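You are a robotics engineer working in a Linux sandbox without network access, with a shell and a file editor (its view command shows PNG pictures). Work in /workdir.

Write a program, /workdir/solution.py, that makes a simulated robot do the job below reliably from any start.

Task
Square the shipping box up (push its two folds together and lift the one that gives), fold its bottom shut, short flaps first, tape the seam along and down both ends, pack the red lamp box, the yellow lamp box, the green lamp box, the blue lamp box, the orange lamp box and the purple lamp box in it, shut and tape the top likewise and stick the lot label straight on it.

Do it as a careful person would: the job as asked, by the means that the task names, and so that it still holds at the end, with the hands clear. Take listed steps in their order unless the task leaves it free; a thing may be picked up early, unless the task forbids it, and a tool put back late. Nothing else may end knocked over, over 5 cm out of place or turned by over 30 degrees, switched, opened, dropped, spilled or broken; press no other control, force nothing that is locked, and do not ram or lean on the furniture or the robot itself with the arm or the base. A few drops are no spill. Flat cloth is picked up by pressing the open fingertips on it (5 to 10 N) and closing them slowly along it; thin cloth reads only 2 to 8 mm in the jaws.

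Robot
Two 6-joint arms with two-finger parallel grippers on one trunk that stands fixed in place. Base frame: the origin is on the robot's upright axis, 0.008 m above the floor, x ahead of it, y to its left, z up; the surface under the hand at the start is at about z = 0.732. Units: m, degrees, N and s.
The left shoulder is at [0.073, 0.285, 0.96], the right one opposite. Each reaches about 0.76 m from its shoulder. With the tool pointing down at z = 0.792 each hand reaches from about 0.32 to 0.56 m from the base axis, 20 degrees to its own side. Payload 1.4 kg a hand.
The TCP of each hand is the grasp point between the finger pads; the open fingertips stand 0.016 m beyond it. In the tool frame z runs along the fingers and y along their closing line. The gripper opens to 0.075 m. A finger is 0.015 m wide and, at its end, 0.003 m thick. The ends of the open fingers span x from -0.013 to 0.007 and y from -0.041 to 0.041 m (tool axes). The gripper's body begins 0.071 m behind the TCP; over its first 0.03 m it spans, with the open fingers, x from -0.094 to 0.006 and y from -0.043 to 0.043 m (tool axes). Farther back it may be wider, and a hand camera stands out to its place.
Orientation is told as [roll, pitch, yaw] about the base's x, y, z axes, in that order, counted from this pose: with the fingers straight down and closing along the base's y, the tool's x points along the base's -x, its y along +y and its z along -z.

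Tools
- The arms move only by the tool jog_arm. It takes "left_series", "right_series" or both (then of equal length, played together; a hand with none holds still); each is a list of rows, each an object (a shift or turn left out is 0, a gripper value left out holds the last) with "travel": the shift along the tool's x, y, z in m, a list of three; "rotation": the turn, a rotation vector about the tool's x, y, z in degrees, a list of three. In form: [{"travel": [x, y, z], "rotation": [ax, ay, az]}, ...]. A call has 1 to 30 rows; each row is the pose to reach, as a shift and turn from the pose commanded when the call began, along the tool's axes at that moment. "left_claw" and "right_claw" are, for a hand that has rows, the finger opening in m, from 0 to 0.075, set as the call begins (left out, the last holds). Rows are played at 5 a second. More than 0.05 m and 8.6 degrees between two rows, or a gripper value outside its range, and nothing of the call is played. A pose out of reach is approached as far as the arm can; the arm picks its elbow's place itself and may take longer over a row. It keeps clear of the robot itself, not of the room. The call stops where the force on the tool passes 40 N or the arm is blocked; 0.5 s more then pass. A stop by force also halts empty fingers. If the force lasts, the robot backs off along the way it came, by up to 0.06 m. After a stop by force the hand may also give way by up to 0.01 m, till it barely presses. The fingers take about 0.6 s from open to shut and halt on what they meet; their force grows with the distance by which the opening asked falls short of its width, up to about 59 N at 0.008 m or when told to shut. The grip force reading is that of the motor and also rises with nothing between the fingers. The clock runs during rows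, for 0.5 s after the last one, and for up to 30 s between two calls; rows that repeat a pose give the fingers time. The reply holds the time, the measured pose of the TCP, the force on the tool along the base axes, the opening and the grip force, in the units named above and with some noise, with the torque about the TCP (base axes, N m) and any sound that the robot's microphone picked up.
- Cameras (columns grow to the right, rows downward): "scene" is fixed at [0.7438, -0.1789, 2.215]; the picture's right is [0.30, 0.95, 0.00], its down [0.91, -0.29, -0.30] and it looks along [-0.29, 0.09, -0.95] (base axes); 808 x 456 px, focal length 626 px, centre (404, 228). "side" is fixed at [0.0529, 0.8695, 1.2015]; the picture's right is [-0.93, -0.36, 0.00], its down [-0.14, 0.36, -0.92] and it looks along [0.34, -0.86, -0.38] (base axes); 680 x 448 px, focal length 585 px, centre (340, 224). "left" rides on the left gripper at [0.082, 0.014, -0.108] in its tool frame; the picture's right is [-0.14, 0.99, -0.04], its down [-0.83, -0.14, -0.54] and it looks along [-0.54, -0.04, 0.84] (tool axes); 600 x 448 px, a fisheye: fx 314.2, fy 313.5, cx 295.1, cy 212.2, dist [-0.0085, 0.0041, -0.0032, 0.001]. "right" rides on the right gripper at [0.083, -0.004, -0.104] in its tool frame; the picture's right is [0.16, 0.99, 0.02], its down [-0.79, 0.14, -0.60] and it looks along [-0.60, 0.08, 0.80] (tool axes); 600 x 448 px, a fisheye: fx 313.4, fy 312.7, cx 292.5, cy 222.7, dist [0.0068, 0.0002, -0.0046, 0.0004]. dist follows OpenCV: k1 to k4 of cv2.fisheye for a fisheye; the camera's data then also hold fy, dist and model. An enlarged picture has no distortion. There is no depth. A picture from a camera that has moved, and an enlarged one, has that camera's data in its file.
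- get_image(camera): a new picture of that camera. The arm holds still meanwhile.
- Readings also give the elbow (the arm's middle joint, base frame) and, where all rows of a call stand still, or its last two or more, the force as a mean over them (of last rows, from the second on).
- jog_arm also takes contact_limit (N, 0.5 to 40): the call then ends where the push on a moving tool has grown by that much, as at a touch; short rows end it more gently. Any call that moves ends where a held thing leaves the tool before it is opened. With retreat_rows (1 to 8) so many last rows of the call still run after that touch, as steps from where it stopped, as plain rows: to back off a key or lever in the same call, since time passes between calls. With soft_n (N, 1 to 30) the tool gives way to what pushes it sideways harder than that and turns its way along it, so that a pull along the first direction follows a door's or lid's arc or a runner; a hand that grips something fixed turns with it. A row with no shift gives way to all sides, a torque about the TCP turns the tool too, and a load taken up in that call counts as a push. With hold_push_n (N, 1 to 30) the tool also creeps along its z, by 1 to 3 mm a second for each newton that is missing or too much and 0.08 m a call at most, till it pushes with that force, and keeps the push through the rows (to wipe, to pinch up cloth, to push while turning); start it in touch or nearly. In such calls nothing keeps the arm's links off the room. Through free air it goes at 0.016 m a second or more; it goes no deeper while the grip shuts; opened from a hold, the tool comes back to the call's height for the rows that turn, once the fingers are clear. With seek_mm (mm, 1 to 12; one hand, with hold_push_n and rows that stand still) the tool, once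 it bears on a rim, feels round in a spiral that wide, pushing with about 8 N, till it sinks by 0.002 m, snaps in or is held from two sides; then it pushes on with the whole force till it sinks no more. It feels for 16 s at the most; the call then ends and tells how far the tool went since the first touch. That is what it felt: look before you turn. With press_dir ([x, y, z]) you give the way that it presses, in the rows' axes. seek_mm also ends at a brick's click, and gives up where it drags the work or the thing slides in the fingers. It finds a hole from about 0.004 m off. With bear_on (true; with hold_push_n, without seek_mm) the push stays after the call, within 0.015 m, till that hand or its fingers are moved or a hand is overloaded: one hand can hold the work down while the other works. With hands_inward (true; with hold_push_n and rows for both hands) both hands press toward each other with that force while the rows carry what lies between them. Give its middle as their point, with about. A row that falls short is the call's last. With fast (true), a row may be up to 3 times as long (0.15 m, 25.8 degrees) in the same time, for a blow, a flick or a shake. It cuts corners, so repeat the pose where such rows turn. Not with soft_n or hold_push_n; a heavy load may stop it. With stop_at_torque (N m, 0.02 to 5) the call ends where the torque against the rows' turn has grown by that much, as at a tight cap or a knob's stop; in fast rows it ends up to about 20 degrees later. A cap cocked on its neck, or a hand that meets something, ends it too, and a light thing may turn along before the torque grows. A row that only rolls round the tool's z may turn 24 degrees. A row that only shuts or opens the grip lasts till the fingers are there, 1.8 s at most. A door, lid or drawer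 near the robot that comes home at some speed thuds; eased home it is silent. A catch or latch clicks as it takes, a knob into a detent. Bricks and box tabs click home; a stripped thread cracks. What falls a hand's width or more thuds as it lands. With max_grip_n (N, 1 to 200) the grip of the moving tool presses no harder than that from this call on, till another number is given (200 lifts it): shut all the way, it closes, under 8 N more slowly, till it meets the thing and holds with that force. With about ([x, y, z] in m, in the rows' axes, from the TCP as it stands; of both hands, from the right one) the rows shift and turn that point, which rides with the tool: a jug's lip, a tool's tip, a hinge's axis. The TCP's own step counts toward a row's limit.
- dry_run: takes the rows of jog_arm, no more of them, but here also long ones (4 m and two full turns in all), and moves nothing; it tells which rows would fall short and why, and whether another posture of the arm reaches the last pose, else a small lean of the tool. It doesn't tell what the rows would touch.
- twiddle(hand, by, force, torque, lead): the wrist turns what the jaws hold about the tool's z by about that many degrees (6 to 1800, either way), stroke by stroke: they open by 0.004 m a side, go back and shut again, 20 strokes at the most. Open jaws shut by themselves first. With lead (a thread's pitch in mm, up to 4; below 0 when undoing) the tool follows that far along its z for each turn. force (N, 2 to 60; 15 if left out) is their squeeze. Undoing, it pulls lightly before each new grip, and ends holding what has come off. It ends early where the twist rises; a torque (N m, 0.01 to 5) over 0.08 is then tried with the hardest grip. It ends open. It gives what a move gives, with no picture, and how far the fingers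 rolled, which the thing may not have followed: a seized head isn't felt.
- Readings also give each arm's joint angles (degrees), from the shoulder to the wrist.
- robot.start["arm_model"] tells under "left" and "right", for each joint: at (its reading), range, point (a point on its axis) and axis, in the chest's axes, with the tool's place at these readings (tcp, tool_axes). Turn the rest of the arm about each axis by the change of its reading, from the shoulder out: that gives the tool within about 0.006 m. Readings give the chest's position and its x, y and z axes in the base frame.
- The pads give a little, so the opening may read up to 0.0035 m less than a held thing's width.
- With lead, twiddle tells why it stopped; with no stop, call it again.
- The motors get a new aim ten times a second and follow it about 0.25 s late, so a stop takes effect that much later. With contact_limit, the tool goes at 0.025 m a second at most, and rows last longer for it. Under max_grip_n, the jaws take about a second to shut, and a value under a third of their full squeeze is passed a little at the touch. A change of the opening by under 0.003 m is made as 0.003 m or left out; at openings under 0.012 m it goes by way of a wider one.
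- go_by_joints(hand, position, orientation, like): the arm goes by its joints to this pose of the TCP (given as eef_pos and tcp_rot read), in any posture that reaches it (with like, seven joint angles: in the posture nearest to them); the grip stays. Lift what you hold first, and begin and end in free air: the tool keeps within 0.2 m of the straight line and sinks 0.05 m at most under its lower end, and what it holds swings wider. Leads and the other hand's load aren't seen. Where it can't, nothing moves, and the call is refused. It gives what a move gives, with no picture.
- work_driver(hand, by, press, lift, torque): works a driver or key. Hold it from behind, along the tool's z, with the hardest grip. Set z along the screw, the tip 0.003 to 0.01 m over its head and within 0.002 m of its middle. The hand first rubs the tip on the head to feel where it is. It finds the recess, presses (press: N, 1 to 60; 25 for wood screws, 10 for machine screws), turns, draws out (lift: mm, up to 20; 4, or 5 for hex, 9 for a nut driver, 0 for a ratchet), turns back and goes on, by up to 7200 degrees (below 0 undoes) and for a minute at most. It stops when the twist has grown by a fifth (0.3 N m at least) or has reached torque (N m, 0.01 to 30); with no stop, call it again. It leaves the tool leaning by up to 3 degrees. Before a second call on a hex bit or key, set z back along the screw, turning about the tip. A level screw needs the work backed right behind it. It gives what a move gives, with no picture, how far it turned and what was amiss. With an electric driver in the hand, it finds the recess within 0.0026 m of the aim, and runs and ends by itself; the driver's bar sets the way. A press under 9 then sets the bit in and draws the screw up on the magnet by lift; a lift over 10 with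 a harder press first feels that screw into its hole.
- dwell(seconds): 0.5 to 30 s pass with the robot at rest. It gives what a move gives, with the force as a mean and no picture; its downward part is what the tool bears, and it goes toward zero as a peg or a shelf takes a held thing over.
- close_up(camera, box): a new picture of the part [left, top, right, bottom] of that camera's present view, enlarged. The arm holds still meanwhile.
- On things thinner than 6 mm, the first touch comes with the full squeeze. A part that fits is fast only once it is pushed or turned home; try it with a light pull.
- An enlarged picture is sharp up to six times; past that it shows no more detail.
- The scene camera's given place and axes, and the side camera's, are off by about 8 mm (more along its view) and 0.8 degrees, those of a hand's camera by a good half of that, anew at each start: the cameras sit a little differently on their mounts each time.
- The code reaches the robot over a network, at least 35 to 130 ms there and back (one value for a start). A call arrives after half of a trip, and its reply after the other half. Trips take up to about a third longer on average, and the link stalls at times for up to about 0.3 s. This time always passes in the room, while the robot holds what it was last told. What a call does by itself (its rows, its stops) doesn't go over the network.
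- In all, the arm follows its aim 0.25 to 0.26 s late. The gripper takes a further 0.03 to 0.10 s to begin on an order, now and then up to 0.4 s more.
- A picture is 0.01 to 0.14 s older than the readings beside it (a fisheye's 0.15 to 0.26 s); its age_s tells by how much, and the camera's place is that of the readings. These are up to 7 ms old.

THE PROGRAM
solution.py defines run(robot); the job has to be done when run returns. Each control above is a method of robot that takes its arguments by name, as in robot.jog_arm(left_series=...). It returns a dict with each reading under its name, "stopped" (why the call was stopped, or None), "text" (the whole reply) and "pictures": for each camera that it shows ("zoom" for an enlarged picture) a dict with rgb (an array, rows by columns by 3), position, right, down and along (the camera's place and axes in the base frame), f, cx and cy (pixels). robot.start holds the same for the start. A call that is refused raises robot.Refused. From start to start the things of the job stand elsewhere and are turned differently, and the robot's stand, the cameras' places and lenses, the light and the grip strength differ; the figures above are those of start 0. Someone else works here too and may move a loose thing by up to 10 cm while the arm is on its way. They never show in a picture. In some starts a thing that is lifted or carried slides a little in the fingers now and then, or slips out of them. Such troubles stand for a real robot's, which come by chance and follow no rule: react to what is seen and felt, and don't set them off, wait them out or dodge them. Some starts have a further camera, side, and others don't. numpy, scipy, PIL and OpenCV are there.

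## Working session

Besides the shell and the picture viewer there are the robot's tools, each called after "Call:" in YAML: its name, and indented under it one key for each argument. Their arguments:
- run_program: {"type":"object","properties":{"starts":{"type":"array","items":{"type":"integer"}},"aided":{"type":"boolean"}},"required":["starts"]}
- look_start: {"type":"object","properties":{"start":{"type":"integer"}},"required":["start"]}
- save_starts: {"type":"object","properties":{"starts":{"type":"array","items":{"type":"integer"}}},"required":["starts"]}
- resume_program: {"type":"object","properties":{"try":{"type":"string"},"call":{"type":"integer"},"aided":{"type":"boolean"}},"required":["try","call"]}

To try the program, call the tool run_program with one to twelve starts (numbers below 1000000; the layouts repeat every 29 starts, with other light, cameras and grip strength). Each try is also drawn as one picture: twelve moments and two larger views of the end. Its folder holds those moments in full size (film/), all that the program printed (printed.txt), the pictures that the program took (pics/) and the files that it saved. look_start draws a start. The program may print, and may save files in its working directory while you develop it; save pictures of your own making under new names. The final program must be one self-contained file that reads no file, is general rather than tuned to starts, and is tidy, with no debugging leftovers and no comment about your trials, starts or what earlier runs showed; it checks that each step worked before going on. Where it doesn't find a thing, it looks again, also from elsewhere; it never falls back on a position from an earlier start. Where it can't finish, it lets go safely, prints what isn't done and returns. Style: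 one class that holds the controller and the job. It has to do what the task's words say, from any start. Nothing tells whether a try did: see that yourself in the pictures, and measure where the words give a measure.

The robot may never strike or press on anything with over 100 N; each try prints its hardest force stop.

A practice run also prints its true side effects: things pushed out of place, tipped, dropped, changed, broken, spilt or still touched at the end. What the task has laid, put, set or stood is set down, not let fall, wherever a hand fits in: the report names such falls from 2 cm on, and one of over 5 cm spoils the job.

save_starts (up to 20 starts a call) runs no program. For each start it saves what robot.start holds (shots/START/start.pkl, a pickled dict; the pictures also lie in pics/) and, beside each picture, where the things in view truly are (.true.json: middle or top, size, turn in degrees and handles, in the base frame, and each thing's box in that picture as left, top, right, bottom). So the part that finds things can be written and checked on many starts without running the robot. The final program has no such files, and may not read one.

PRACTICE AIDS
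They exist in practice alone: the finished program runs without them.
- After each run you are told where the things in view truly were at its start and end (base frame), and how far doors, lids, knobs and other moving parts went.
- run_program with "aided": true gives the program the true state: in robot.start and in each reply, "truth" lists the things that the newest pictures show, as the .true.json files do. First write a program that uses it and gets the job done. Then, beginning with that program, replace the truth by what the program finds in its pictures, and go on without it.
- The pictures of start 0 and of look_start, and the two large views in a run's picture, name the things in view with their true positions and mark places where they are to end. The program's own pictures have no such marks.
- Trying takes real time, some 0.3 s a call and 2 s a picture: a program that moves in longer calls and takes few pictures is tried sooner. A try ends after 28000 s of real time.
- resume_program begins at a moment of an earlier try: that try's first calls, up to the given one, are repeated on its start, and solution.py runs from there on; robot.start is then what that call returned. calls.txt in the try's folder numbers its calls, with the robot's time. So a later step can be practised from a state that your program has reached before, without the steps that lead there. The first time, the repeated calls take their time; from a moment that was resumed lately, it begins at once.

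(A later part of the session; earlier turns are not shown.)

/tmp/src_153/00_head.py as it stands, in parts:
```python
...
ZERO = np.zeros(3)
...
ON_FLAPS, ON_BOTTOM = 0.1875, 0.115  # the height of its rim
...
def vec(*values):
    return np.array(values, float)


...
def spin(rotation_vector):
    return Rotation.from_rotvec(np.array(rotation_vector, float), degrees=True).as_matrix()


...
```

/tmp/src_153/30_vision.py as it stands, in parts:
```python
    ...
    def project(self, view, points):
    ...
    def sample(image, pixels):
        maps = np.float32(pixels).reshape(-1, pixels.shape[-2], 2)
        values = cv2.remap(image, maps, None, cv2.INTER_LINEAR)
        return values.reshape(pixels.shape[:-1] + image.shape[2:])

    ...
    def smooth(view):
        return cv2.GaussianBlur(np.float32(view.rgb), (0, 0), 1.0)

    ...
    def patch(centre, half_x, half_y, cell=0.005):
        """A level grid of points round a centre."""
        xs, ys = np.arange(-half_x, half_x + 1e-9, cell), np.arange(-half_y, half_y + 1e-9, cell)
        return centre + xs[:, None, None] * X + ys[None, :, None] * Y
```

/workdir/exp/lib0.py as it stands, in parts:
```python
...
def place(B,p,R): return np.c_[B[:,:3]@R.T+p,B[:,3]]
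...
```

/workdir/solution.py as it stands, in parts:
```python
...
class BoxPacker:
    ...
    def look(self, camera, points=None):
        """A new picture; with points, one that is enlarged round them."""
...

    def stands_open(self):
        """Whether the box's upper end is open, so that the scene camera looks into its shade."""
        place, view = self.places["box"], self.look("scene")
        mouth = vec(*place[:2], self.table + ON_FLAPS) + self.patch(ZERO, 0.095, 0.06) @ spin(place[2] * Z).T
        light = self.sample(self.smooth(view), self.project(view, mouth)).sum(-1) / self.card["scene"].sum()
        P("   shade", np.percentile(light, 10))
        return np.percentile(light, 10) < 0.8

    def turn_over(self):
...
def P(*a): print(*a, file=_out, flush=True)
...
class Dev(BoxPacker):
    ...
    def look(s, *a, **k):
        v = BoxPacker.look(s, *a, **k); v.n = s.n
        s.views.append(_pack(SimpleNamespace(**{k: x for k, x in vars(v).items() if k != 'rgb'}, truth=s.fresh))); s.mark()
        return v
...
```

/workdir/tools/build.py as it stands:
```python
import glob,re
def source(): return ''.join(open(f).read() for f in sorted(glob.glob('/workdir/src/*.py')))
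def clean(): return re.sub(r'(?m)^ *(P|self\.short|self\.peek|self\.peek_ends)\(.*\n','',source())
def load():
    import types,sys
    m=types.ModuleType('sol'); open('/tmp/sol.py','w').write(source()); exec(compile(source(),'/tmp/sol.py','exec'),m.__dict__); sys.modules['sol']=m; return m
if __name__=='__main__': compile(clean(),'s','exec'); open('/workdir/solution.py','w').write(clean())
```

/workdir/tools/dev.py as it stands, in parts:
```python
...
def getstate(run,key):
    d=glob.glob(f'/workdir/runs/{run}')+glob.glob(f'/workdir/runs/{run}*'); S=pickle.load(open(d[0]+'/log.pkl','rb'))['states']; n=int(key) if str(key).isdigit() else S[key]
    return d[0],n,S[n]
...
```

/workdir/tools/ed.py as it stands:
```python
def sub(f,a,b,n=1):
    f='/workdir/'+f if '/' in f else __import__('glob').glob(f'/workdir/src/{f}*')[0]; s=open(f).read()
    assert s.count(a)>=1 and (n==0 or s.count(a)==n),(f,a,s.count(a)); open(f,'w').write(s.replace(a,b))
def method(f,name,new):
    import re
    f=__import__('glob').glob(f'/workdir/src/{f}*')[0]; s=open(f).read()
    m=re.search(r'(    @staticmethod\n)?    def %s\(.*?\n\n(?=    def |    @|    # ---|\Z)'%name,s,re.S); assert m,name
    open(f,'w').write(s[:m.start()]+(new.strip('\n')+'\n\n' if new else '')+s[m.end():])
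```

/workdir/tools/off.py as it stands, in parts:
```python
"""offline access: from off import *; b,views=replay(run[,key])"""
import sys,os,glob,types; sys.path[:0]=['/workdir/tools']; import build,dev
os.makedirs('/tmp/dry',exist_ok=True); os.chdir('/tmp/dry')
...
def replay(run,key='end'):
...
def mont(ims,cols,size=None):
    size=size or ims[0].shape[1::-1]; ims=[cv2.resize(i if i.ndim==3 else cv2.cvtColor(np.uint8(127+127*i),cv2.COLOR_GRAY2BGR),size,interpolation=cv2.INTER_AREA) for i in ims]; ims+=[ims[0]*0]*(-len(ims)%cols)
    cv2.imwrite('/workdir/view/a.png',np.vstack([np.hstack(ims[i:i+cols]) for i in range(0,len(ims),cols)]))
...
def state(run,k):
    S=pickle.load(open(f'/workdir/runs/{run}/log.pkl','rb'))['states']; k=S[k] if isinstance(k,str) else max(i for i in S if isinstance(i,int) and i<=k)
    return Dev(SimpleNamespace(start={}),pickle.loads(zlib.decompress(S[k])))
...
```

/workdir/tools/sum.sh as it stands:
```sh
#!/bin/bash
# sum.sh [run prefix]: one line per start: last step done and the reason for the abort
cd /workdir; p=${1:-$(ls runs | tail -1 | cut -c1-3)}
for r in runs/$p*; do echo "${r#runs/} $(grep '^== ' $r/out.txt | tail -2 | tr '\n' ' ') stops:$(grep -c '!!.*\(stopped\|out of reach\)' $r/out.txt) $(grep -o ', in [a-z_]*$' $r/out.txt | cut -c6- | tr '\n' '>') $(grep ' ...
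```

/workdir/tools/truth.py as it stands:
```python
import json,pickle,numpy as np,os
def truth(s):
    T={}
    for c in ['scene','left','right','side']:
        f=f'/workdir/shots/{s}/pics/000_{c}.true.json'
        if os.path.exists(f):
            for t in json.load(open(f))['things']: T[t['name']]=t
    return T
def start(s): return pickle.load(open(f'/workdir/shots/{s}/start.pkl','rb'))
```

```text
truly, at the end (base frame, m): shipping box middle [0.51, 0.084, 0.803], turned -69.0 degrees; red lamp box middle [0.456, 0.126, 0.795], turned 110.0 degrees; shipping box inside top [0.439, 0.056, 0.754], turned -69.0 degrees; yellow lamp box middle [0.509, 0.005, 0.795], turned 116.0 degrees; green lamp box middle [0.484, 0.068, 0.791], turned 113.0 degrees; blue lamp box middle [0.399, 0.11, 0.795], turned 20.0 degrees; orange lamp box middle [0.449, -0.018, 0.795], turned -160.0 degrees; purple lamp box middle [0.422, 0.045, 0.791], turned -159.0 degrees; lot label middle [0.474, 0.066, 0.861], turned -159.0 degrees; shipping box right top flap middle [0.465, -0.015, 0.855], turned to 89.9 degrees (shut 90.0, open 0.0); shipping box left top flap middle [0.414, 0.123, 0.855], turned to 89.9 degrees (shut 90.0, open 0.0); shipping box left wall middle [0.399, 0.158, 0.803], turned to 88.1 degrees (shut 90.0, open 0.0); shipping box back top flap middle [0.405, 0.038, 0.859], turned to 90.2 degrees (shut 90.0, open 0.0); shipping box right wall middle [0.48, -0.05, 0.803], turned to 88.1 degrees (shut 90.0, open 0.0); shipping box back wall middle [0.369, 0.024, 0.803], turned to 91.9 degrees (shut 90.0, open 0.0)
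truly, parts that move: shipping box back bottom flap turns from 90 (shut) to 0 (open) degrees: 0 at the start, -6.6 to 90.3 on the way, 90 at the end; shipping box right bottom flap turns from 90 (shut) to 0 (open) degrees: -0 at the start, -0 to 111.3 on the way, 89.7 at the end; shipping box front bottom flap turns from 90 (shut) to 0 (open) degrees: 0 at the start, -5.8 to 90.3 on the way, 90 at the end; shipping box back wall turns from 90 (shut) to 0 (open) degrees: 178 at the start, 45 to 178 on the way, 91.9 at the end; shipping box right wall turns from 90 (shut) to 0 (open) degrees: 2 at the start, 2 to 91.7 on the way, 88.1 at the end; shipping box left bottom flap turns from 90 (shut) to 0 (open) degrees: 0 at the start, 0 to 113 on the way, 89.7 at the end; shipping box left wall turns from 90 (shut) to 0 (open) degrees: 2 at the start, 2 to 135 on the way, 88.1 at the end; shipping box left top flap turns from 90 (shut) to 0 (open) degrees: 0 at the start, 0 to 101.4 on the way, 89.9 at the end

start 295: the program ran to its end; ended at 1202 s after 544 calls; force stops 0; side effects: none; picture: runs/154_start295/film.png
truly, at the start (base frame, m): shipping box middle [0.518, -0.016, 0.752], turned -78.0 degrees; red lamp box middle [0.575, -0.354, 0.792], turned 81.0 degrees; shipping box inside top [0.47, -0.026, 0.828], turned -78.0 degrees; yellow lamp box middle [0.492, -0.337, 0.792], turned -145.0 degrees; green lamp box middle [0.386, -0.486, 0.792], turned -48.0 degrees; blue lamp box middle [0.397, -0.329, 0.792], turned -104.0 degrees; orange lamp box middle [0.488, -0.498, 0.792], turned -113.0 degrees; purple lamp box middle [0.401, -0.566, 0.792], turned -125.0 degrees; lot label middle [0.498, 0.397, 0.825], turned -123.0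 degrees; shipping box back bottom flap middle [0.457, -0.182, 0.761], turned to 0.0 degrees (shut 90.0, open 0.0); shipping box right bottom flap middle [0.468, -0.215, 0.754], turned to -0.0 degrees (shut 90.0, open 0.0); label feeder middle [0.529, 0.377, 0.787], turned -123.0 degrees; blue tape gun middle [0.568, 0.17, 0.779], turned 55.0 degrees; shipping box front bottom flap middle [0.426, -0.035, 0.752], turned to 0.0 degrees (shut 90.0, open 0.0); shipping box back wall middle [0.549, -0.163, 0.761], turned to 178.0 degrees (shut 90.0, open 0.0); shipping box left bottom flap middle [0.423, 0.0, 0.758], turned to 0.0 degrees (shut 90.0, open 0.0)
truly, at the end (base frame, m): shipping box middle [0.503, -0.099, 0.807], turned -63.0 degrees; red lamp box middle [0.443, -0.054, 0.8], turned 115.0 degrees; shipping box inside top [0.434, -0.133, 0.758], turned -63.0 degrees; yellow lamp box middle [0.51, -0.176, 0.8], turned 27.0 degrees; green lamp box middle [0.477, -0.115, 0.796], turned 27.0 degrees; blue lamp box middle [0.388, -0.08, 0.8], turned 115.0 degrees; orange lamp box middle [0.453, -0.202, 0.8], turned 116.0 degrees; purple lamp box middle [0.419, -0.142, 0.796], turned -63.0 degrees; lot label middle [0.467, -0.117, 0.865], turned -153.0 degrees; shipping box back top flap middle [0.401, -0.153, 0.863], turned to 90.0 degrees (shut 90.0, open 0.0); shipping box back wall middle [0.366, -0.17, 0.807], turned to 91.2 degrees (shut 90.0, open 0.0); shipping box right top flap middle [0.467, -0.2, 0.859], turned to 89.8 degrees (shut 90.0, open 0.0); shipping box right wall middle [0.485, -0.234, 0.807], turned to 88.8 degrees (shut 90.0, open 0.0); label feeder middle [0.529, 0.377, 0.787], turned -123.0 degrees; shipping box back bottom flap middle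 [0.401, -0.153, 0.752], turned to 90.0 degrees (shut 90.0, open 0.0)
truly, parts that move: shipping box back bottom flap turns from 90 (shut) to 0 (open) degrees: 0 at the start, -6.1 to 90.3 on the way, 90 at the end; shipping box right bottom flap turns from 90 (shut) to 0 (open) degrees: -0 at the start, -0 to 109.6 on the way, 89.7 at the end; shipping box front bottom flap turns from 90 (shut) to 0 (open) degrees: 0 at the start, -3.2 to 90.3 on the way, 90 at the end; shipping box back wall turns from 90 (shut) to 0 (open) degrees: 178 at the start, 45 to 178 on the way, 91.2 at the end; shipping box left bottom flap turns from 90 (shut) to 0 (open) degrees: 0 at the start, 0 to 111.6 on the way, 89.7 at the end; shipping box left wall turns from 90 (shut) to 0 (open) degrees: 2 at the start, 2 to 135 on the way, 88.8 at the end; shipping box left top flap turns from 90 (shut) to 0 (open) degrees: 0 at the start, 0 to 99.8 on the way, 89.8 at the end; shipping box front top flap turns from 90 (shut) to 0 (open) degrees: 0 at the start, -0.9 to 90.3 on the way, 90.1 at the end

start 296: the program ran to its end; ended at 1210 s after 545 calls; force stops 0; side effects: none; picture: runs/154_start296/film.png
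truly, at the start (base frame, m): shipping box middle [0.498, -0.001, 0.736], turned -81.0 degrees; red lamp box middle [0.498, -0.524, 0.777], turned 70.0 degrees; shipping box inside top [0.45, -0.009, 0.813], turned -81.0 degrees; yellow lamp box middle [0.495, -0.355, 0.777], turned -109.0 degrees; green lamp box middle [0.524, -0.287, 0.777], turned -173.0 degrees; blue lamp box middle [0.408, -0.385, 0.777], turned 87.0 degrees; orange lamp box middle [0.627, -0.336, 0.777], turned 89.0 degrees; purple lamp box middle [0.648, -0.413, 0.777], turned -55.0 degrees; lot label middle [0.488, 0.412, 0.809], turned -63.0 degrees; shipping box left bottom flap middle [0.404, 0.019, 0.743], turned to 0.0 degrees (shut 90.0, open 0.0); shipping box front bottom flap middle [0.406, -0.016, 0.736], turned to 0.0 degrees (shut 90.0, open 0.0); shipping box left wall middle [0.493, 0.034, 0.743], turned to 2.0 degrees (shut 90.0, open 0.0); shipping box back bottom flap middle [0.43, -0.164, 0.745], turned to 0.0 degrees (shut 90.0, open 0.0); shipping box right bottom flap middle [0.44, -0.198, 0.739], turned to -0.0 degrees (shut 90.0, open 0.0); shipping box back wall middle [0.523, -0.149, 0.745], turned to 178.0 degrees (shut 90.0, open 0.0); shipping box left top flap middle [0.581, 0.049, 0.743], turned to 0.0 degrees (shut 90.0, open 0.0)
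truly, at the end (base frame, m): shipping box middle [0.531, 0.002, 0.792], turned -69.0 degrees; red lamp box middle [0.483, 0.052, 0.784], turned -71.0 degrees; shipping box inside top [0.459, -0.026, 0.742], turned -69.0 degrees; yellow lamp box middle [0.534, -0.075, 0.784], turned 110.0 degrees; green lamp box middle [0.507, -0.01, 0.781], turned -160.0 degrees; blue lamp box middle [0.42, 0.03, 0.784], turned -71.0 degrees; orange lamp box middle [0.47, -0.094, 0.784], turned 109.0 degrees; purple lamp box middle [0.443, -0.029, 0.781], turned 111.0 degrees; lot label middle [0.495, -0.013, 0.849], turned -159.0 degrees; label feeder middle [0.522, 0.429, 0.772], turned -63.0 degrees
truly, parts that move: shipping box left bottom flap turns from 90 (shut) to 0 (open) degrees: 0 at the start, 0 to 113.5 on the way, 89.7 at the end; shipping box front bottom flap turns from 90 (shut) to 0 (open) degrees: 0 at the start, -7.6 to 90.3 on the way, 90 at the end; shipping box left wall turns from 90 (shut) to 0 (open) degrees: 2 at the start, 2 to 135 on the way, 89 at the end; shipping box back bottom flap turns from 90 (shut) to 0 (open) degrees: 0 at the start, -5.4 to 90.3 on the way, 90 at the end; shipping box right bottom flap turns from 90 (shut) to 0 (open) degrees: -0 at the start, -0 to 109.3 on the way, 89.7 at the end; shipping box back wall turns from 90 (shut) to 0 (open) degrees: 178 at the start, 45 to 178 on the way, 91 at the end; shipping box left top flap turns from 90 (shut) to 0 (open) degrees: 0 at the start, 0 to 98.4 on the way, 89.8 at the end; shipping box front top flap turns from 90 (shut) to 0 (open) degrees: 0 at the start, -0.9 to 90.3 on the way, 90.1 at the end
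```

```bash
cd /workdir; bash tools/sum.sh 154 | cut -c1-170; grep 'AGAIN\|nudge 0\.\|repark\|stopped\|FALLEN\|ANEW' runs/154*/out.txt | cut -c10-150; for f in runs/154*/out.txt; do grep '   before\|   after \|   shade' $f | tr -s ' ' | cut -c1-42 | tr '\n' ' '; echo; done
```

```text
154_start285 == [504] t=1129.8 s19 == [504] t=1129.8 end  stops:0  
154_start286 == [541] t=1227.1 s19 == [541] t=1227.1 end  stops:0  
154_start287 == [561] t=1212.4 s19 == [561] t=1212.4 end  stops:1  
154_start288 == [575] t=1227.9 s19 == [575] t=1227.9 end  stops:0  
154_start289 == [560] t=1254.0 s19 == [560] t=1254.0 end  stops:0  
154_start290 == [510] t=1118.8 s19 == [510] t=1118.8 end  stops:0  
154_start291 == [547] t=1205.7 s19 == [547] t=1205.7 end  stops:0  
154_start292 == [563] t=1270.1 s19 == [563] t=1270.1 end  stops:0  
154_start293 == [503] t=1083.8 s19 == [503] t=1083.8 end  stops:0  
154_start294 == [559] t=1216.6 s19 == [559] t=1216.6 end  stops:1  
154_start295 == [544] t=1201.9 s19 == [544] t=1201.9 end  stops:0  
154_start296 == [545] t=1209.4 s19 == [545] t=1209.4 end  stops:0  
start286/out.txt:   repark -12.999290912611855 1.0 1.0
start287/out.txt:[204] !! stopped in row 1 (left hand): the held thing left the tool; the commanded pose is now the measured one
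start287/out.txt:   FALLEN ('left', 'gun') [0.3519 0.4559 0.7965]
start287/out.txt:   AGAIN: the hand gets no hold of the blue lamp box
start288/out.txt:   AGAIN: the hand gets no hold of the blue lamp box
start288/out.txt:   AGAIN: the tape gun doesn't stay seated in the fingers
start289/out.txt:   repark -11.066379522125851 1.0 1.0
start289/out.txt:   AGAIN: the tape gun doesn't stay seated in the fingers
start294/out.txt:[491] !! stopped in row 1 (right hand): the held thing left the tool; the commanded pose is now the measured one
start295/out.txt:   nudge 0.02 -0.25 0.3
 before [ 0.4124 0.128 -75.2269 90.1916]  after [ 0.4122 0.1265 -74.5971 90.6201]  shade 0.38096982 
 before [ 0.4157 0.0852 -94.4117 90.7 ]  after [ 0.4155 0.0828 -94.4313 91.644 ]  shade 0.4456027 
 before [ 0.4502 0.0811 -85.232 92.101 ]  after [ 0.4502 0.081 -85.2255 92.1188]  shade 0.43438908 
 before [ 0.4327 0.1253 -84.8928 91.29 ]  after [ 0.4326 0.1253 -84.9001 91.1793]  shade 0.4497275 
 before [ 0.4827 0.0674 -80.7565 91.6401]  after [ 0.483 0.0669 -80.7481 91.9564]  shade 0.42298245 
 before [ 0.4106 0.0468 -88.4561 92.1937]  after [ 0.4111 0.0472 -88.1637 91.9135]  shade 0.4434766 
 before [ 0.4435 0.0504 -87.671 89.1536]  after [ 0.4428 0.0514 -87.8631 89.3349]  shade 0.7146554 
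 before [ 0.4549 0.0785 -80.4233 94.0681]  after [ 0.4553 0.0786 -80.4361 94.0432]  shade 0.4647608 
 before [ 0.4698 0.0715 -81.9615 92.7879]  after [ 0.4689 0.0757 -81.7895 91.1886]  shade 0.4611301 
 before [ 0.4356 0.1334 -81.1046 90.8494]  after [ 0.4357 0.1327 -81.1441 90.9993]  shade 0.45487493 
 before [ 0.447 0.0522 -90.1382 88.6749]  after [ 0.4474 0.0515 -90.2469 88.9431]  shade 0.47145972 
 before [ 0.4442 0.0645 -83.8357 91.3946]  after [ 0.4447 0.0647 -83.8503 91.4213]  shade 0.46202934 
```

```bash
cd /workdir; cat > /tmp/q.py <<'EOF'
import sys,warnings; warnings.simplefilter('ignore'); sys.path[:0]=['/workdir/tools']
from off import *
ims=[]
for run in ('154_start291',):
    b,V=replay(run); n=dev.getstate(run,'s6')[1]
    for v,t in zip([v for v in V if v.n>n and v.camera=='scene'][:3],('s6','s7','s7')):
        b=state(run,t); place=b.places['box']
        pts=vec(*place[:2],b.table+ON_FLAPS)+b.patch(ZERO,.095,.06)@spin(place[2]*Z).T
        light=b.sample(b.smooth(v),b.project(v,pts)).sum(-1)/b.card['scene'].sum(); print(np.percentile(light,(2,10,30,60,90)),b.card['scene'])
        ims.append(v.rgb[...,::-1].copy())
mont(ims,3,(480,300))
EOF
./py /tmp/q.py
```

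```text
[1.0964 1.129  1.1715 1.2239 1.3773] [190.6218 180.899  161.3413]
[0.4716 0.6025 0.813  0.9558 1.0812] [190.6218 180.899  161.3413]
[0.5606 0.7147 0.9335 1.087  1.2017] [190.6218 180.899  161.3413]
```

View /workdir/view/a.png

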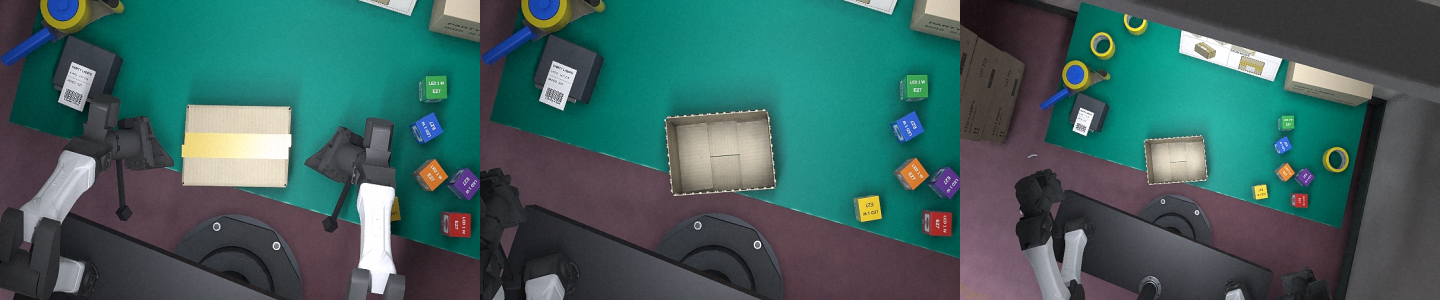

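```bash
cd /workdir; cat > /tmp/seam.py <<'EOF'
import sys,warnings; warnings.simplefilter('ignore'); sys.path[:0]=['/workdir/tools']
from off import *
def contrast(b,view):
    place=b.places['box']
    pts=vec(*place[:2],b.table+ON_FLAPS)+b.patch(ZERO,.1,.065)@spin(place[2]*Z).T
    light=b.sample(b.smooth(view),b.project(view,pts)).sum(-1)
    lo,mid=np.percentile(light,(4,60))
    return lo/mid
out=[]
for d in sorted(glob.glob('/workdir/runs/15[34]*')+glob.glob('/workdir/runs/149*')+glob.glob('/workdir/runs/14[3456]*'))[int(sys.argv[1])::2]:
    run=d.split('/')[-1]
    try:
        b,V=replay(run); n=dev.getstate(run,'s6')[1]
        vs=[v for v in V if v.n>n and v.camera=='scene']
        out.append([contrast(state(run,vs[0].n+2),vs[0]),contrast(state(run,'s7'),vs[2 if run[:3]=='154' else 1])])
    except BaseException as e: print(run,'x',repr(e)[:60])
out=np.array(out); print(len(out)); print(np.sort(out,0)[[0,1,2,-3,-2,-1]].round(2))
EOF
(./py /tmp/seam.py 0 > /tmp/s0.txt &  ./py /tmp/seam.py 1 > /tmp/s1.txt; wait); cat /tmp/s0.txt /tmp/s1.txt
```

```text
143_start229 x KeyError('s6')
41
[[0.85 0.38]
 [0.86 0.4 ]
 [0.87 0.41]
 [0.94 0.59]
 [0.94 0.61]
 [0.96 0.61]]
143_start217 x KeyError('s6')
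149_start266 x KeyError('s6')
40
[[0.87 0.38]
 [0.87 0.39]
 [0.88 0.39]
 [0.95 0.62]
 [0.95 0.62]
 [0.95 0.66]]
```

```bash
cd /workdir; cat > /tmp/e.py <<'EOF'
import sys; sys.path[:0]=['/workdir/tools']
from ed import *
method('70','stands_open','''    def stands_open(self):
        """Whether the box's upper end is open, so that the scene camera sees shade in it."""
        place, view = self.places["box"], self.look("scene")
        mouth = vec(*place[:2], self.table + ON_FLAPS) + self.patch(ZERO, 0.1, 0.065) @ spin(place[2] * Z).T
        dark, light = np.percentile(self.sample(self.smooth(view), self.project(view, mouth)).sum(-1), (4, 60))
        P("   shade", dark / light)
        return dark < 0.8 * light
''')
EOF
./py /tmp/e.py; ./py tools/build.py; ./py /tmp/lint.py; grep -n "def stands_open" -B3 -A12 solution.py; grep -n "def pinch_flap" -B2 -A24 solution.py; tail -32 solution.py; grep -n "truth\|open(\|pickle\|P(" solution.py | grep -v "crack_open\|stands_open"; cp solution.py /tmp/solution_155.py; rm -rf /tmp/src_155; cp -r src /tmp/src_155
```

```text
unused fn __init__
146 20
['            trial = goal._replace(R=spin(angle * axis) @ goal.R)', '                moved = shape(guess + trial * spreads)', '    def crack_open(self, place, gape):', '        gave = self.crack_open(place, gape)', '    def stands_open(self):', '        if not self.stands_open():', '            print(f"Stopped, as {trouble}. Not done: {\', \'.join(what for what, *_ in steps)}.")']
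1969-        self.move_both([self.end_aims(place, 0, 0.085, 7, down=0.7) for place in way], 0.008, 3)
1970-        self.leave_box(end, 0, 0.085)
1971-
1972:    def stands_open(self):
1973-        """Whether the box's upper end is open, so that the scene camera sees shade in it."""
1974-        place, view = self.places["box"], self.look("scene")
1975-        mouth = vec(*place[:2], self.table + ON_FLAPS) + self.patch(ZERO, 0.1, 0.065) @ spin(place[2] * Z).T
1976-        dark, light = np.percentile(self.sample(self.smooth(view), self.project(view, mouth)).sum(-1), (4, 60))
1977-        return dark < 0.8 * light
1978-
1979-    def turn_over(self):
1980-        """Lifts the box below its middle, so that it swings over between the fingertips, and rolls it onto its bottom.
1981-
1982-        It tells whether the box turned.
1983-        """
1984-        across, up = 0.03, ON_FLAPS / 2
1543-        return opened[3] > 82
1544-
1545:    def pinch_flap(self):
1546-        """Shuts the left fingers on the lying carton's upper flap. If they feel its board, this tells their skew on it."""
1547-        def pinch(place, back=0):
1548-            return shifted(self.lift_aim(self.upper_crease(place), place[2], pitch, skew), back * mix(place[2], -Y, X))
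1549-
1550-        pitch, skew = self.choose(lambda angles: self.lift_ease(self.places["carton"], *angles), [(5, 25), (12, 22)])
1551-        place = self.approach("carton", lambda place: {"left": pinch(place, 0.075)}, 0.05)
1552-        self.move({"left": [pinch(place)]})
1553-        self.grip("left", 0)
1554-        if self.opening("left") > BOARD / 5:
1555-            return skew
1556-        self.grip("left", 0.05)
1557-        self.move({"left": [pinch(place, 0.075)]})
1558-        return None
1559-
1560-    def stand_up(self):
1561-        """Takes the lying carton by a bottom flap and stands it on its top flaps, well clear of the table's edge."""
1562-        target = self.work_place()
1563-        skew = self.insist(self.pinch_flap, "the left hand gets no hold of the carton")
1564-        crease, yaw, a = self.upper_crease(self.places["carton"]), self.places["carton"][2], mix(target[2], Y, -X)
1565-        footing = min(self.on_map(self.inland, self.on_box(aim(vec(along, -0.06, 0), DOWN), target).p) for along in (-0.114, 0.114))
1566-        landing = target + 0.035 * (footing < 0.012) * vec(*a, 0)
1567-        edge = vec(*landing[:2], self.table + 0.009) - 0.06 * a
1568-        arc = [self.lift_aim(edge + 0.241 * mix(angle + 39.5, -a, Z), target[2], 66, skew) for angle in (63, 72, 82, 92)]
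1569-        self.move({"left": [self.lift_aim(crease + 0.11 * Z, yaw, 50, skew), shifted(arc[0], 0.022 * Z)]}, 0.012)
                if not (hands and spare):
                    raise
                for hand in hands:
                    self.let_go(hand)
        raise RuntimeError("things keep slipping out of the fingers")

    def let_go(self, hand):
        """Sets down what a hand bears, or draws it off what it touches, and folds the arm away."""
        arm = self.arms[hand]
        if arm.load:
            self.set_down(hand, self.places[arm.load.name], min(OPEN, self.opening(hand) + 0.02))
        else:
            self.move({hand: [self.pose(hand)]})
            self.grip(hand, 0.03)
            self.move({hand: [shifted(arm.goal, 0.05 * Z - 0.03 * arm.goal.R[:, 2])]})
        self.stand_back(hand)

    def run(self):
        steps = self.steps()
        try:
            while steps:
                self.see_through(*steps[0][1:])
                del steps[0]
        except Exception as trouble:
            print(f"Stopped, as {trouble}. Not done: {', '.join(what for what, *_ in steps)}.")
            for hand in HANDS:
                with suppress(Exception):
                    self.let_go(hand)


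def run(robot):
    BoxPacker(robot).run()
```

Call:
run_program:
  starts: [1012,1013,1014,1015,1016,1017,1018,1019,1020,1021,1022,1023]

```text
start 1012: the program ran to its end; ended at 1166 s after 536 calls; force stops 0; side effects: none; picture: runs/155_start1012/film.png
truly, at the start (base frame, m): shipping box middle [0.467, 0.145, 0.738], turned -88.0 degrees; red lamp box middle [0.34, -0.25, 0.779], turned -153.0 degrees; shipping box inside top [0.418, 0.144, 0.815], turned -88.0 degrees; yellow lamp box middle [0.37, -0.418, 0.779], turned 113.0 degrees; green lamp box middle [0.334, -0.144, 0.779], turned 92.0 degrees; blue lamp box middle [0.535, -0.141, 0.779], turned -76.0 degrees; orange lamp box middle [0.356, -0.336, 0.779], turned 160.0 degrees; purple lamp box middle [0.495, -0.291, 0.779], turned -51.0 degrees; lot label middle [0.41, 0.568, 0.811], turned -86.0 degrees; shipping box front bottom flap middle [0.373, 0.142, 0.738], turned to 0.0 degrees (shut 90.0, open 0.0); shipping box left bottom flap middle [0.376, 0.177, 0.745], turned to 0.0 degrees (shut 90.0, open 0.0); shipping box back bottom flap middle [0.379, -0.008, 0.747], turned to 0.0 degrees (shut 90.0, open 0.0); shipping box right bottom flap middle [0.384, -0.043, 0.741], turned to -0.0 degrees (shut 90.0, open 0.0); shipping box left wall middle [0.466, 0.181, 0.745], turned to 2.0 degrees (shut 90.0, open 0.0); shipping box back wall middle [0.473, -0.004, 0.747], turned to 178.0 degrees (shut 90.0, open 0.0); shipping box left top flap middle [0.556, 0.184, 0.745], turned to 0.0 degrees (shut 90.0, open 0.0)
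truly, at the end (base frame, m): shipping box middle [0.519, 0.093, 0.794], turned -69.0 degrees; red lamp box middle [0.467, 0.138, 0.786], turned -163.0 degrees; shipping box inside top [0.448, 0.066, 0.744], turned -69.0 degrees; green lamp box middle [0.493, 0.078, 0.782], turned 109.0 degrees; blue lamp box middle [0.41, 0.118, 0.786], turned -72.0 degrees; orange lamp box middle [0.456, -0.005, 0.786], turned -71.0 degrees; purple lamp box middle [0.429, 0.06, 0.782], turned 21.0 degrees; lot label middle [0.482, 0.078, 0.851], turned -159.0 degrees; blue tape gun middle [0.409, 0.387, 0.765], turned 9.0 degrees; shipping box right top flap middle [0.474, -0.005, 0.846], turned to 89.9 degrees (shut 90.0, open 0.0); shipping box left top flap middle [0.422, 0.133, 0.846], turned to 89.9 degrees (shut 90.0, open 0.0); shipping box back top flap middle [0.412, 0.049, 0.849], turned to 90.1 degrees (shut 90.0, open 0.0); shipping box left wall middle [0.407, 0.168, 0.794], turned to 88.8 degrees (shut 90.0, open 0.0); shipping box back wall middle [0.377, 0.035, 0.794], turned to 91.2 degrees (shut 90.0, open 0.0); shipping box right wall middle [0.488, -0.04, 0.794], turned to 88.8 degrees (shut 90.0, open 0.0); label feeder middle [0.448, 0.571, 0.774], turned -86.0 degrees
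truly, parts that move: shipping box front bottom flap turns from 90 (shut) to 0 (open) degrees: 0 at the start, -6.8 to 90.3 on the way, 90 at the end; shipping box left bottom flap turns from 90 (shut) to 0 (open) degrees: 0 at the start, 0 to 110.4 on the way, 89.7 at the end; shipping box back bottom flap turns from 90 (shut) to 0 (open) degrees: 0 at the start, -5.8 to 90.3 on the way, 90 at the end; shipping box right bottom flap turns from 90 (shut) to 0 (open) degrees: -0 at the start, -0 to 109.5 on the way, 89.7 at the end; shipping box left wall turns from 90 (shut) to 0 (open) degrees: 2 at the start, 2 to 135 on the way, 88.8 at the end; shipping box back wall turns from 90 (shut) to 0 (open) degrees: 178 at the start, 45 to 178 on the way, 91.2 at the end; shipping box left top flap turns from 90 (shut) to 0 (open) degrees: 0 at the start, 0 to 101.5 on the way, 89.9 at the end; shipping box back top flap turns from 90 (shut) to 0 (open) degrees: 0 at the start, -7.3 to 90.3 on the way, 90.1 at the end

start 1013: the program ran to its end; ended at 1258 s after 564 calls; force stops 1, the hardest at 40 N; side effects: none; picture: runs/155_start1013/film.png
truly, at the start (base frame, m): red lamp box middle [0.367, -0.471, 0.774], turned 109.0 degrees; shipping box inside top [0.401, 0.137, 0.81], turned -85.0 degrees; yellow lamp box middle [0.318, -0.257, 0.774], turned -66.0 degrees; green lamp box middle [0.384, -0.158, 0.774], turned 149.0 degrees; blue lamp box middle [0.294, -0.392, 0.774], turned -113.0 degrees; orange lamp box middle [0.481, -0.243, 0.774], turned -67.0 degrees; purple lamp box middle [0.445, -0.394, 0.774], turned 94.0 degrees; lot label middle [0.357, 0.53, 0.806], turned -109.0 degrees; shipping box front bottom flap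 middle [0.357, 0.133, 0.733], turned to 0.0 degrees (shut 90.0, open 0.0); shipping box back bottom flap middle [0.369, -0.016, 0.742], turned to 0.0 degrees (shut 90.0, open 0.0); shipping box left bottom flap middle [0.357, 0.169, 0.74], turned to 0.0 degrees (shut 90.0, open 0.0); shipping box back wall middle [0.463, -0.008, 0.742], turned to 178.0 degrees (shut 90.0, open 0.0); shipping box left wall middle [0.447, 0.176, 0.74], turned to 2.0 degrees (shut 90.0, open 0.0); packing tape roll middle [0.474, -0.518, 0.754], turned 3.0 degrees; shipping box left top flap middle [0.537, 0.184, 0.74], turned to 0.0 degrees (shut 90.0, open 0.0); shipping box front top flap middle [0.544, 0.149, 0.733], turned to 0.0 degrees (shut 90.0, open 0.0)
truly, at the end (base frame, m): shipping box middle [0.539, 0.076, 0.789], turned -71.0 degrees; red lamp box middle [0.492, 0.126, 0.782], turned 17.0 degrees; shipping box inside top [0.467, 0.051, 0.739], turned -71.0 degrees; yellow lamp box middle [0.535, -0.001, 0.782], turned 19.0 degrees; green lamp box middle [0.51, 0.06, 0.778], turned 109.0 degrees; blue lamp box middle [0.428, 0.102, 0.782], turned 108.0 degrees; orange lamp box middle [0.474, -0.02, 0.782], turned 108.0 degrees; purple lamp box middle [0.449, 0.045, 0.778], turned 110.0 degrees; lot label middle [0.503, 0.065, 0.846], turned -161.0 degrees; label feeder middle [0.392, 0.517, 0.769], turned -109.0 degrees; blue tape gun middle [0.443, 0.34, 0.76], turned 7.0 degrees; shipping box right top flap middle [0.491, -0.02, 0.841], turned to 89.9 degrees (shut 90.0, open 0.0); shipping box back top flap middle [0.431, 0.036, 0.844], turned to 90.2 degrees (shut 90.0, open 0.0); shipping box back wall middle [0.395, 0.024, 0.789], turned to 91.0 degrees (shut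 90.0, open 0.0); shipping box left wall middle [0.43, 0.155, 0.789], turned to 89.0 degrees (shut 90.0, open 0.0); shipping box left top flap middle [0.443, 0.12, 0.841], turned to 89.9 degrees (shut 90.0, open 0.0)
truly, parts that move: shipping box front bottom flap turns from 90 (shut) to 0 (open) degrees: 0 at the start, -5.2 to 90.3 on the way, 90 at the end; shipping box back bottom flap turns from 90 (shut) to 0 (open) degrees: 0 at the start, -9.1 to 90.3 on the way, 90 at the end; shipping box left bottom flap turns from 90 (shut) to 0 (open) degrees: 0 at the start, 0 to 116.8 on the way, 89.7 at the end; shipping box back wall turns from 90 (shut) to 0 (open) degrees: 178 at the start, 45 to 178 on the way, 91 at the end; shipping box left wall turns from 90 (shut) to 0 (open) degrees: 2 at the start, 2 to 135 on the way, 89 at the end; shipping box left top flap turns from 90 (shut) to 0 (open) degrees: 0 at the start, 0 to 100.9 on the way, 89.9 at the end; shipping box front top flap turns from 90 (shut) to 0 (open) degrees: 0 at the start, -0.3 to 90.3 on the way, 90.2 at the end; shipping box back top flap turns from 90 (shut) to 0 (open) degrees: -0 at the start, -8.9 to 90.3 on the way, 90.2 at the end

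start 1014: the program ran to its end; ended at 1228 s after 561 calls; force stops 1, the hardest at 40 N; side effects: none; picture: runs/155_start1014/film.png
truly, at the start (base frame, m): shipping box middle [0.478, 0.057, 0.732], turned -80.0 degrees; red lamp box middle [0.352, -0.347, 0.774], turned -15.0 degrees; shipping box inside top [0.429, 0.048, 0.809], turned -80.0 degrees; yellow lamp box middle [0.314, -0.181, 0.774], turned -121.0 degrees; green lamp box middle [0.488, -0.255, 0.774], turned -57.0 degrees; blue lamp box middle [0.396, -0.416, 0.774], turned -96.0 degrees; orange lamp box middle [0.487, -0.495, 0.774], turned 102.0 degrees; purple lamp box middle [0.335, -0.487, 0.774], turned 58.0 degrees; lot label middle [0.405, 0.457, 0.805], turned -112.0 degrees; shipping box left bottom flap middle [0.383, 0.076, 0.738], turned to 0.0 degrees (shut 90.0, open 0.0); shipping box front bottom flap middle [0.385, 0.04, 0.732], turned to 0.0 degrees (shut 90.0, open 0.0); shipping box back bottom flap middle [0.411, -0.107, 0.741], turned to 0.0 degrees (shut 90.0, open 0.0); shipping box left wall middle [0.472, 0.091, 0.738], turned to 2.0 degrees (shut 90.0, open 0.0); shipping box right bottom flap middle [0.421, -0.141, 0.735], turned to -0.0 degrees (shut 90.0, open 0.0); shipping box back wall middle [0.504, -0.091, 0.741], turned to 178.0 degrees (shut 90.0, open 0.0); blue tape gun middle [0.404, 0.244, 0.759], turned 6.0 degrees
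truly, at the end (base frame, m): shipping box middle [0.495, 0.041, 0.788], turned -58.0 degrees; red lamp box middle [0.436, 0.078, 0.781], turned -150.0 degrees; shipping box inside top [0.43, 0.0, 0.738], turned -58.0 degrees; yellow lamp box middle [0.506, -0.037, 0.781], turned -59.0 degrees; green lamp box middle [0.469, 0.024, 0.777], turned -59.0 degrees; blue lamp box middle [0.38, 0.046, 0.781], turned 120.0 degrees; orange lamp box middle [0.45, -0.068, 0.781], turned -60.0 degrees; purple lamp box middle [0.411, -0.012, 0.777], turned 122.0 degrees; lot label middle [0.457, 0.018, 0.845], turned -148.0 degrees; label feeder middle [0.44, 0.443, 0.768], turned -112.0 degrees; blue tape gun middle [0.413, 0.242, 0.759], turned 6.0 degrees; shipping box left top flap middle [0.391, 0.061, 0.839], turned to 89.8 degrees (shut 90.0, open 0.0); shipping box left wall middle [0.37, 0.093, 0.788], turned to 88.9 degrees (shut 90.0, open 0.0)
truly, parts that move: shipping box left bottom flap turns from 90 (shut) to 0 (open) degrees: 0 at the start, 0 to 112.4 on the way, 89.7 at the end; shipping box front bottom flap turns from 90 (shut) to 0 (open) degrees: 0 at the start, -4.8 to 90.3 on the way, 90 at the end; shipping box back bottom flap turns from 90 (shut) to 0 (open) degrees: 0 at the start, -5.3 to 90.3 on the way, 90 at the end; shipping box left wall turns from 90 (shut) to 0 (open) degrees: 2 at the start, 2 to 135 on the way, 88.9 at the end; shipping box right bottom flap turns from 90 (shut) to 0 (open) degrees: -0 at the start, -0 to 111 on the way, 89.7 at the end; shipping box back wall turns from 90 (shut) to 0 (open) degrees: 178 at the start, 45 to 178 on the way, 91.1 at the end; shipping box left top flap turns from 90 (shut) to 0 (open)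 degrees: 0 at the start, 0 to 99.8 on the way, 89.8 at the end; shipping box front top flap turns from 90 (shut) to 0 (open) degrees: 0 at the start, -2 to 90.3 on the way, 90.2 at the end

start 1015: the program ran to its end; ended at 1177 s after 552 calls; force stops 0; side effects: none; picture: runs/155_start1015/film.png
truly, at the start (base frame, m): shipping box middle [0.376, 0.024, 0.733], turned -95.0 degrees; red lamp box middle [0.451, -0.425, 0.774], turned 109.0 degrees; shipping box inside top [0.327, 0.028, 0.81], turned -95.0 degrees; yellow lamp box middle [0.371, -0.567, 0.774], turned -118.0 degrees; green lamp box middle [0.291, -0.366, 0.774], turned -100.0 degrees; blue lamp box middle [0.374, -0.293, 0.774], turned -75.0 degrees; orange lamp box middle [0.566, -0.272, 0.774], turned 73.0 degrees; purple lamp box middle [0.455, -0.336, 0.774], turned -155.0 degrees; lot label middle [0.386, 0.468, 0.806], turned -91.0 degrees; shipping box front bottom flap middle [0.283, 0.032, 0.733], turned to 0.0 degrees (shut 90.0, open 0.0); shipping box left bottom flap middle [0.289, 0.066, 0.74], turned to 0.0 degrees (shut 90.0, open 0.0); shipping box back bottom flap middle [0.271, -0.118, 0.742], turned to 0.0 degrees (shut 90.0, open 0.0); shipping box left wall middle [0.379, 0.059, 0.74], turned to 2.0 degrees (shut 90.0, open 0.0); shipping box back wall middle [0.364, -0.125, 0.742], turned to 178.0 degrees (shut 90.0, open 0.0); shipping box right wall middle [0.361, -0.16, 0.736], turned to 2.0 degrees (shut 90.0, open 0.0); shipping box right bottom flap middle [0.272, -0.153, 0.736], turned to -0.0 degrees (shut 90.0, open 0.0)
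truly, at the end (base frame, m): shipping box middle [0.534, -0.03, 0.789], turned -70.0 degrees; red lamp box middle [0.483, 0.023, 0.781], turned 20.0 degrees; shipping box inside top [0.462, -0.056, 0.739], turned -70.0 degrees; yellow lamp box middle [0.529, -0.108, 0.781], turned 19.0 degrees; green lamp box middle [0.505, -0.046, 0.777], turned -70.0 degrees; blue lamp box middle [0.424, -0.003, 0.781], turned 109.0 degrees; orange lamp box middle [0.472, -0.135, 0.781], turned -70.0 degrees; purple lamp box middle [0.445, -0.068, 0.778], turned -71.0 degrees; lot label middle [0.499, -0.045, 0.846], turned -160.0 degrees; shipping box back top flap middle [0.428, -0.076, 0.844], turned to 90.2 degrees (shut 90.0, open 0.0); shipping box back wall middle [0.392, -0.089, 0.789], turned to 92.6 degrees (shut 90.0, open 0.0); shipping box right top flap middle [0.487, -0.129, 0.841], turned to 89.9 degrees (shut 90.0, open 0.0); shipping box right wall middle [0.501, -0.164, 0.789], turned to 87.4 degrees (shut 90.0, open 0.0); shipping box left top flap middle [0.439, 0.01, 0.841], turned to 89.9 degrees (shut 90.0, open 0.0); shipping box front top flap middle [0.498, -0.043, 0.844], turned to 90.2 degrees (shut 90.0, open 0.0); label feeder middle [0.424, 0.467, 0.769], turned -91.0 degrees
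truly, parts that move: shipping box front bottom flap turns from 90 (shut) to 0 (open) degrees: 0 at the start, -14.9 to 90.3 on the way, 90 at the end; shipping box left bottom flap turns from 90 (shut) to 0 (open) degrees: 0 at the start, 0 to 110.9 on the way, 89.7 at the end; shipping box back bottom flap turns from 90 (shut) to 0 (open) degrees: 0 at the start, -8.2 to 90.3 on the way, 90 at the end; shipping box left wall turns from 90 (shut) to 0 (open) degrees: 2 at the start, 2 to 135 on the way, 87.4 at the end; shipping box back wall turns from 90 (shut) to 0 (open) degrees: 178 at the start, 45 to 178 on the way, 92.6 at the end; shipping box right wall turns from 90 (shut) to 0 (open) degrees: 2 at the start, 2 to 91.7 on the way, 87.4 at the end; shipping box right bottom flap turns from 90 (shut) to 0 (open) degrees: -0 at the start, -0 to 112.7 on the way, 89.7 at the end; shipping box back top flap turns from 90 (shut) to 0 (open) degrees: 0 at the start, -8.4 to 90.3 on the way, 90.2 at the end

start 1016: the program ran to its end; ended at 1233 s after 550 calls; force stops 0; side effects: none; picture: runs/155_start1016/film.png
truly, at the start (base frame, m): shipping box middle [0.448, 0.016, 0.74], turned -78.0 degrees; red lamp box middle [0.44, -0.463, 0.78], turned -162.0 degrees; shipping box inside top [0.399, 0.007, 0.816], turned -78.0 degrees; yellow lamp box middle [0.415, -0.3, 0.78], turned 118.0 degrees; green lamp box middle [0.693, -0.321, 0.78], turned -69.0 degrees; blue lamp box middle [0.608, -0.332, 0.78], turned 47.0 degrees; orange lamp box middle [0.518, -0.373, 0.78], turned -122.0 degrees; purple lamp box middle [0.526, -0.454, 0.78], turned 157.0 degrees; lot label middle [0.416, 0.466, 0.813], turned -91.0 degrees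; shipping box left bottom flap middle [0.353, 0.033, 0.746], turned to 0.0 degrees (shut 90.0, open 0.0); shipping box front bottom flap middle [0.356, -0.002, 0.74], turned to 0.0 degrees (shut 90.0, open 0.0); shipping box left wall middle [0.441, 0.051, 0.746], turned to 2.0 degrees (shut 90.0, open 0.0); shipping box back bottom flap middle [0.386, -0.149, 0.749], turned to 0.0 degrees (shut 90.0, open 0.0); shipping box right bottom flap middle [0.397, -0.183, 0.742], turned to -0.0 degrees (shut 90.0, open 0.0); shipping box back wall middle [0.478, -0.13, 0.749], turned to 178.0 degrees (shut 90.0, open 0.0); shipping box left top flap middle [0.529, 0.069, 0.746], turned to 0.0 degrees (shut 90.0, open 0.0)
truly, at the end (base frame, m): shipping box middle [0.522, 0.018, 0.795], turned -65.0 degrees; red lamp box middle [0.47, 0.063, 0.787], turned -159.0 degrees; shipping box inside top [0.452, -0.014, 0.746], turned -65.0 degrees; yellow lamp box middle [0.523, -0.06, 0.787], turned -159.0 degrees; green lamp box middle [0.495, 0.004, 0.783], turned 113.0 degrees; blue lamp box middle [0.409, 0.04, 0.787], turned -158.0 degrees; orange lamp box middle [0.467, -0.083, 0.787], turned 113.0 degrees; purple lamp box middle [0.437, -0.02, 0.783], turned 24.0 degrees; lot label middle [0.488, -0.001, 0.853], turned -155.0 degrees; label feeder middle [0.454, 0.465, 0.775], turned -91.0 degrees; shipping box right top flap middle [0.483, -0.083, 0.847], turned to 89.9 degrees (shut 90.0, open 0.0)
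truly, parts that move: shipping box left bottom flap turns from 90 (shut) to 0 (open) degrees: 0 at the start, 0 to 113.3 on the way, 89.7 at the end; shipping box front bottom flap turns from 90 (shut) to 0 (open) degrees: 0 at the start, -6.5 to 90.3 on the way, 90 at the end; shipping box left wall turns from 90 (shut) to 0 (open) degrees: 2 at the start, 2 to 135 on the way, 88.8 at the end; shipping box back bottom flap turns from 90 (shut) to 0 (open) degrees: 0 at the start, -5.4 to 90.3 on the way, 90 at the end; shipping box right bottom flap turns from 90 (shut) to 0 (open) degrees: -0 at the start, -0 to 109.7 on the way, 89.7 at the end; shipping box back wall turns from 90 (shut) to 0 (open) degrees: 178 at the start, 45 to 178 on the way, 91.2 at the end; shipping box left top flap turns from 90 (shut) to 0 (open) degrees: 0 at the start, 0 to 98.4 on the way, 89.9 at the end; shipping box front top flap turns from 90 (shut) to 0 (open) degrees: 0 at the start, -0.6 to 90.3 on the way, 90.2 at the end

start 1017: the program ran to its end; ended at 1295 s after 598 calls; force stops 0; side effects: none; picture: runs/155_start1017/film.png
truly, at the start (base frame, m): shipping box middle [0.429, 0.145, 0.745], turned -77.0 degrees; red lamp box middle [0.451, -0.41, 0.785], turned 179.0 degrees; shipping box inside top [0.38, 0.134, 0.822], turned -77.0 degrees; yellow lamp box middle [0.359, -0.21, 0.785], turned 90.0 degrees; green lamp box middle [0.455, -0.294, 0.785], turned -42.0 degrees; blue lamp box middle [0.486, -0.196, 0.785], turned 94.0 degrees; orange lamp box middle [0.569, -0.193, 0.785], turned -45.0 degrees; purple lamp box middle [0.582, -0.324, 0.785], turned -174.0 degrees; lot label middle [0.554, 0.525, 0.818], turned -90.0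 degrees; shipping box front bottom flap middle [0.337, 0.125, 0.745], turned to 0.0 degrees (shut 90.0, open 0.0); shipping box left bottom flap middle [0.333, 0.16, 0.752], turned to 0.0 degrees (shut 90.0, open 0.0); shipping box back bottom flap middle [0.371, -0.022, 0.754], turned to 0.0 degrees (shut 90.0, open 0.0); shipping box left wall middle [0.421, 0.18, 0.752], turned to 2.0 degrees (shut 90.0, open 0.0); shipping box back wall middle [0.462, -0.001, 0.754], turned to 178.0 degrees (shut 90.0, open 0.0); shipping box left top flap middle [0.509, 0.2, 0.752], turned to 0.0 degrees (shut 90.0, open 0.0); shipping box front top flap middle [0.52, 0.166, 0.745], turned to 0.0 degrees (shut 90.0, open 0.0)
truly, at the end (base frame, m): shipping box middle [0.518, 0.083, 0.801], turned -69.0 degrees; red lamp box middle [0.46, 0.126, 0.793], turned 110.0 degrees; shipping box inside top [0.446, 0.055, 0.751], turned -69.0 degrees; yellow lamp box middle [0.515, 0.006, 0.793], turned -72.0 degrees; green lamp box middle [0.489, 0.069, 0.789], turned 24.0 degrees; blue lamp box middle [0.407, 0.107, 0.793], turned 20.0 degrees; orange lamp box middle [0.46, -0.015, 0.793], turned -157.0 degrees; purple lamp box middle [0.431, 0.045, 0.789], turned 114.0 degrees; lot label middle [0.482, 0.068, 0.858], turned -159.0 degrees; shipping box right top flap middle [0.472, -0.016, 0.853], turned to 89.8 degrees (shut 90.0, open 0.0); shipping box back top flap middle [0.412, 0.036, 0.857], turned to 89.8 degrees (shut 90.0, open 0.0); shipping box back wall middle [0.376, 0.022, 0.801], turned to 92.2 degrees (shut 90.0, open 0.0); shipping box right wall middle [0.487, -0.052, 0.801], turned to 87.8 degrees (shut 90.0, open 0.0); shipping box left top flap middle [0.422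, 0.122, 0.853], turned to 89.8 degrees (shut 90.0, open 0.0); shipping box left wall middle [0.406, 0.157, 0.801], turned to 87.8 degrees (shut 90.0, open 0.0); shipping box front top flap middle [0.482, 0.069, 0.856], turned to 90.2 degrees (shut 90.0, open 0.0)
truly, parts that move: shipping box front bottom flap turns from 90 (shut) to 0 (open) degrees: 0 at the start, -5.7 to 90.3 on the way, 90 at the end; shipping box left bottom flap turns from 90 (shut) to 0 (open) degrees: 0 at the start, 0 to 111.2 on the way, 89.7 at the end; shipping box back bottom flap turns from 90 (shut) to 0 (open) degrees: 0 at the start, -5.2 to 90.3 on the way, 90 at the end; shipping box left wall turns from 90 (shut) to 0 (open) degrees: 2 at the start, 2 to 135 on the way, 87.8 at the end; shipping box back wall turns from 90 (shut) to 0 (open) degrees: 178 at the start, 45 to 178 on the way, 92.2 at the end; shipping box left top flap turns from 90 (shut) to 0 (open) degrees: 0 at the start, -0.1 to 102.4 on the way, 89.8 at the end; shipping box front top flap turns from 90 (shut) to 0 (open) degrees: 0 at the start, -0.5 to 90.3 on the way, 90.2 at the end; shipping box back top flap turns from 90 (shut) to 0 (open) degrees: 0 at the start, -2.8 to 90.3 on the way, 89.8 at the end

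start 1018: the program ran to its end; ended at 1122 s after 524 calls; force stops 0; side effects: none; picture: runs/155_start1018/film.png
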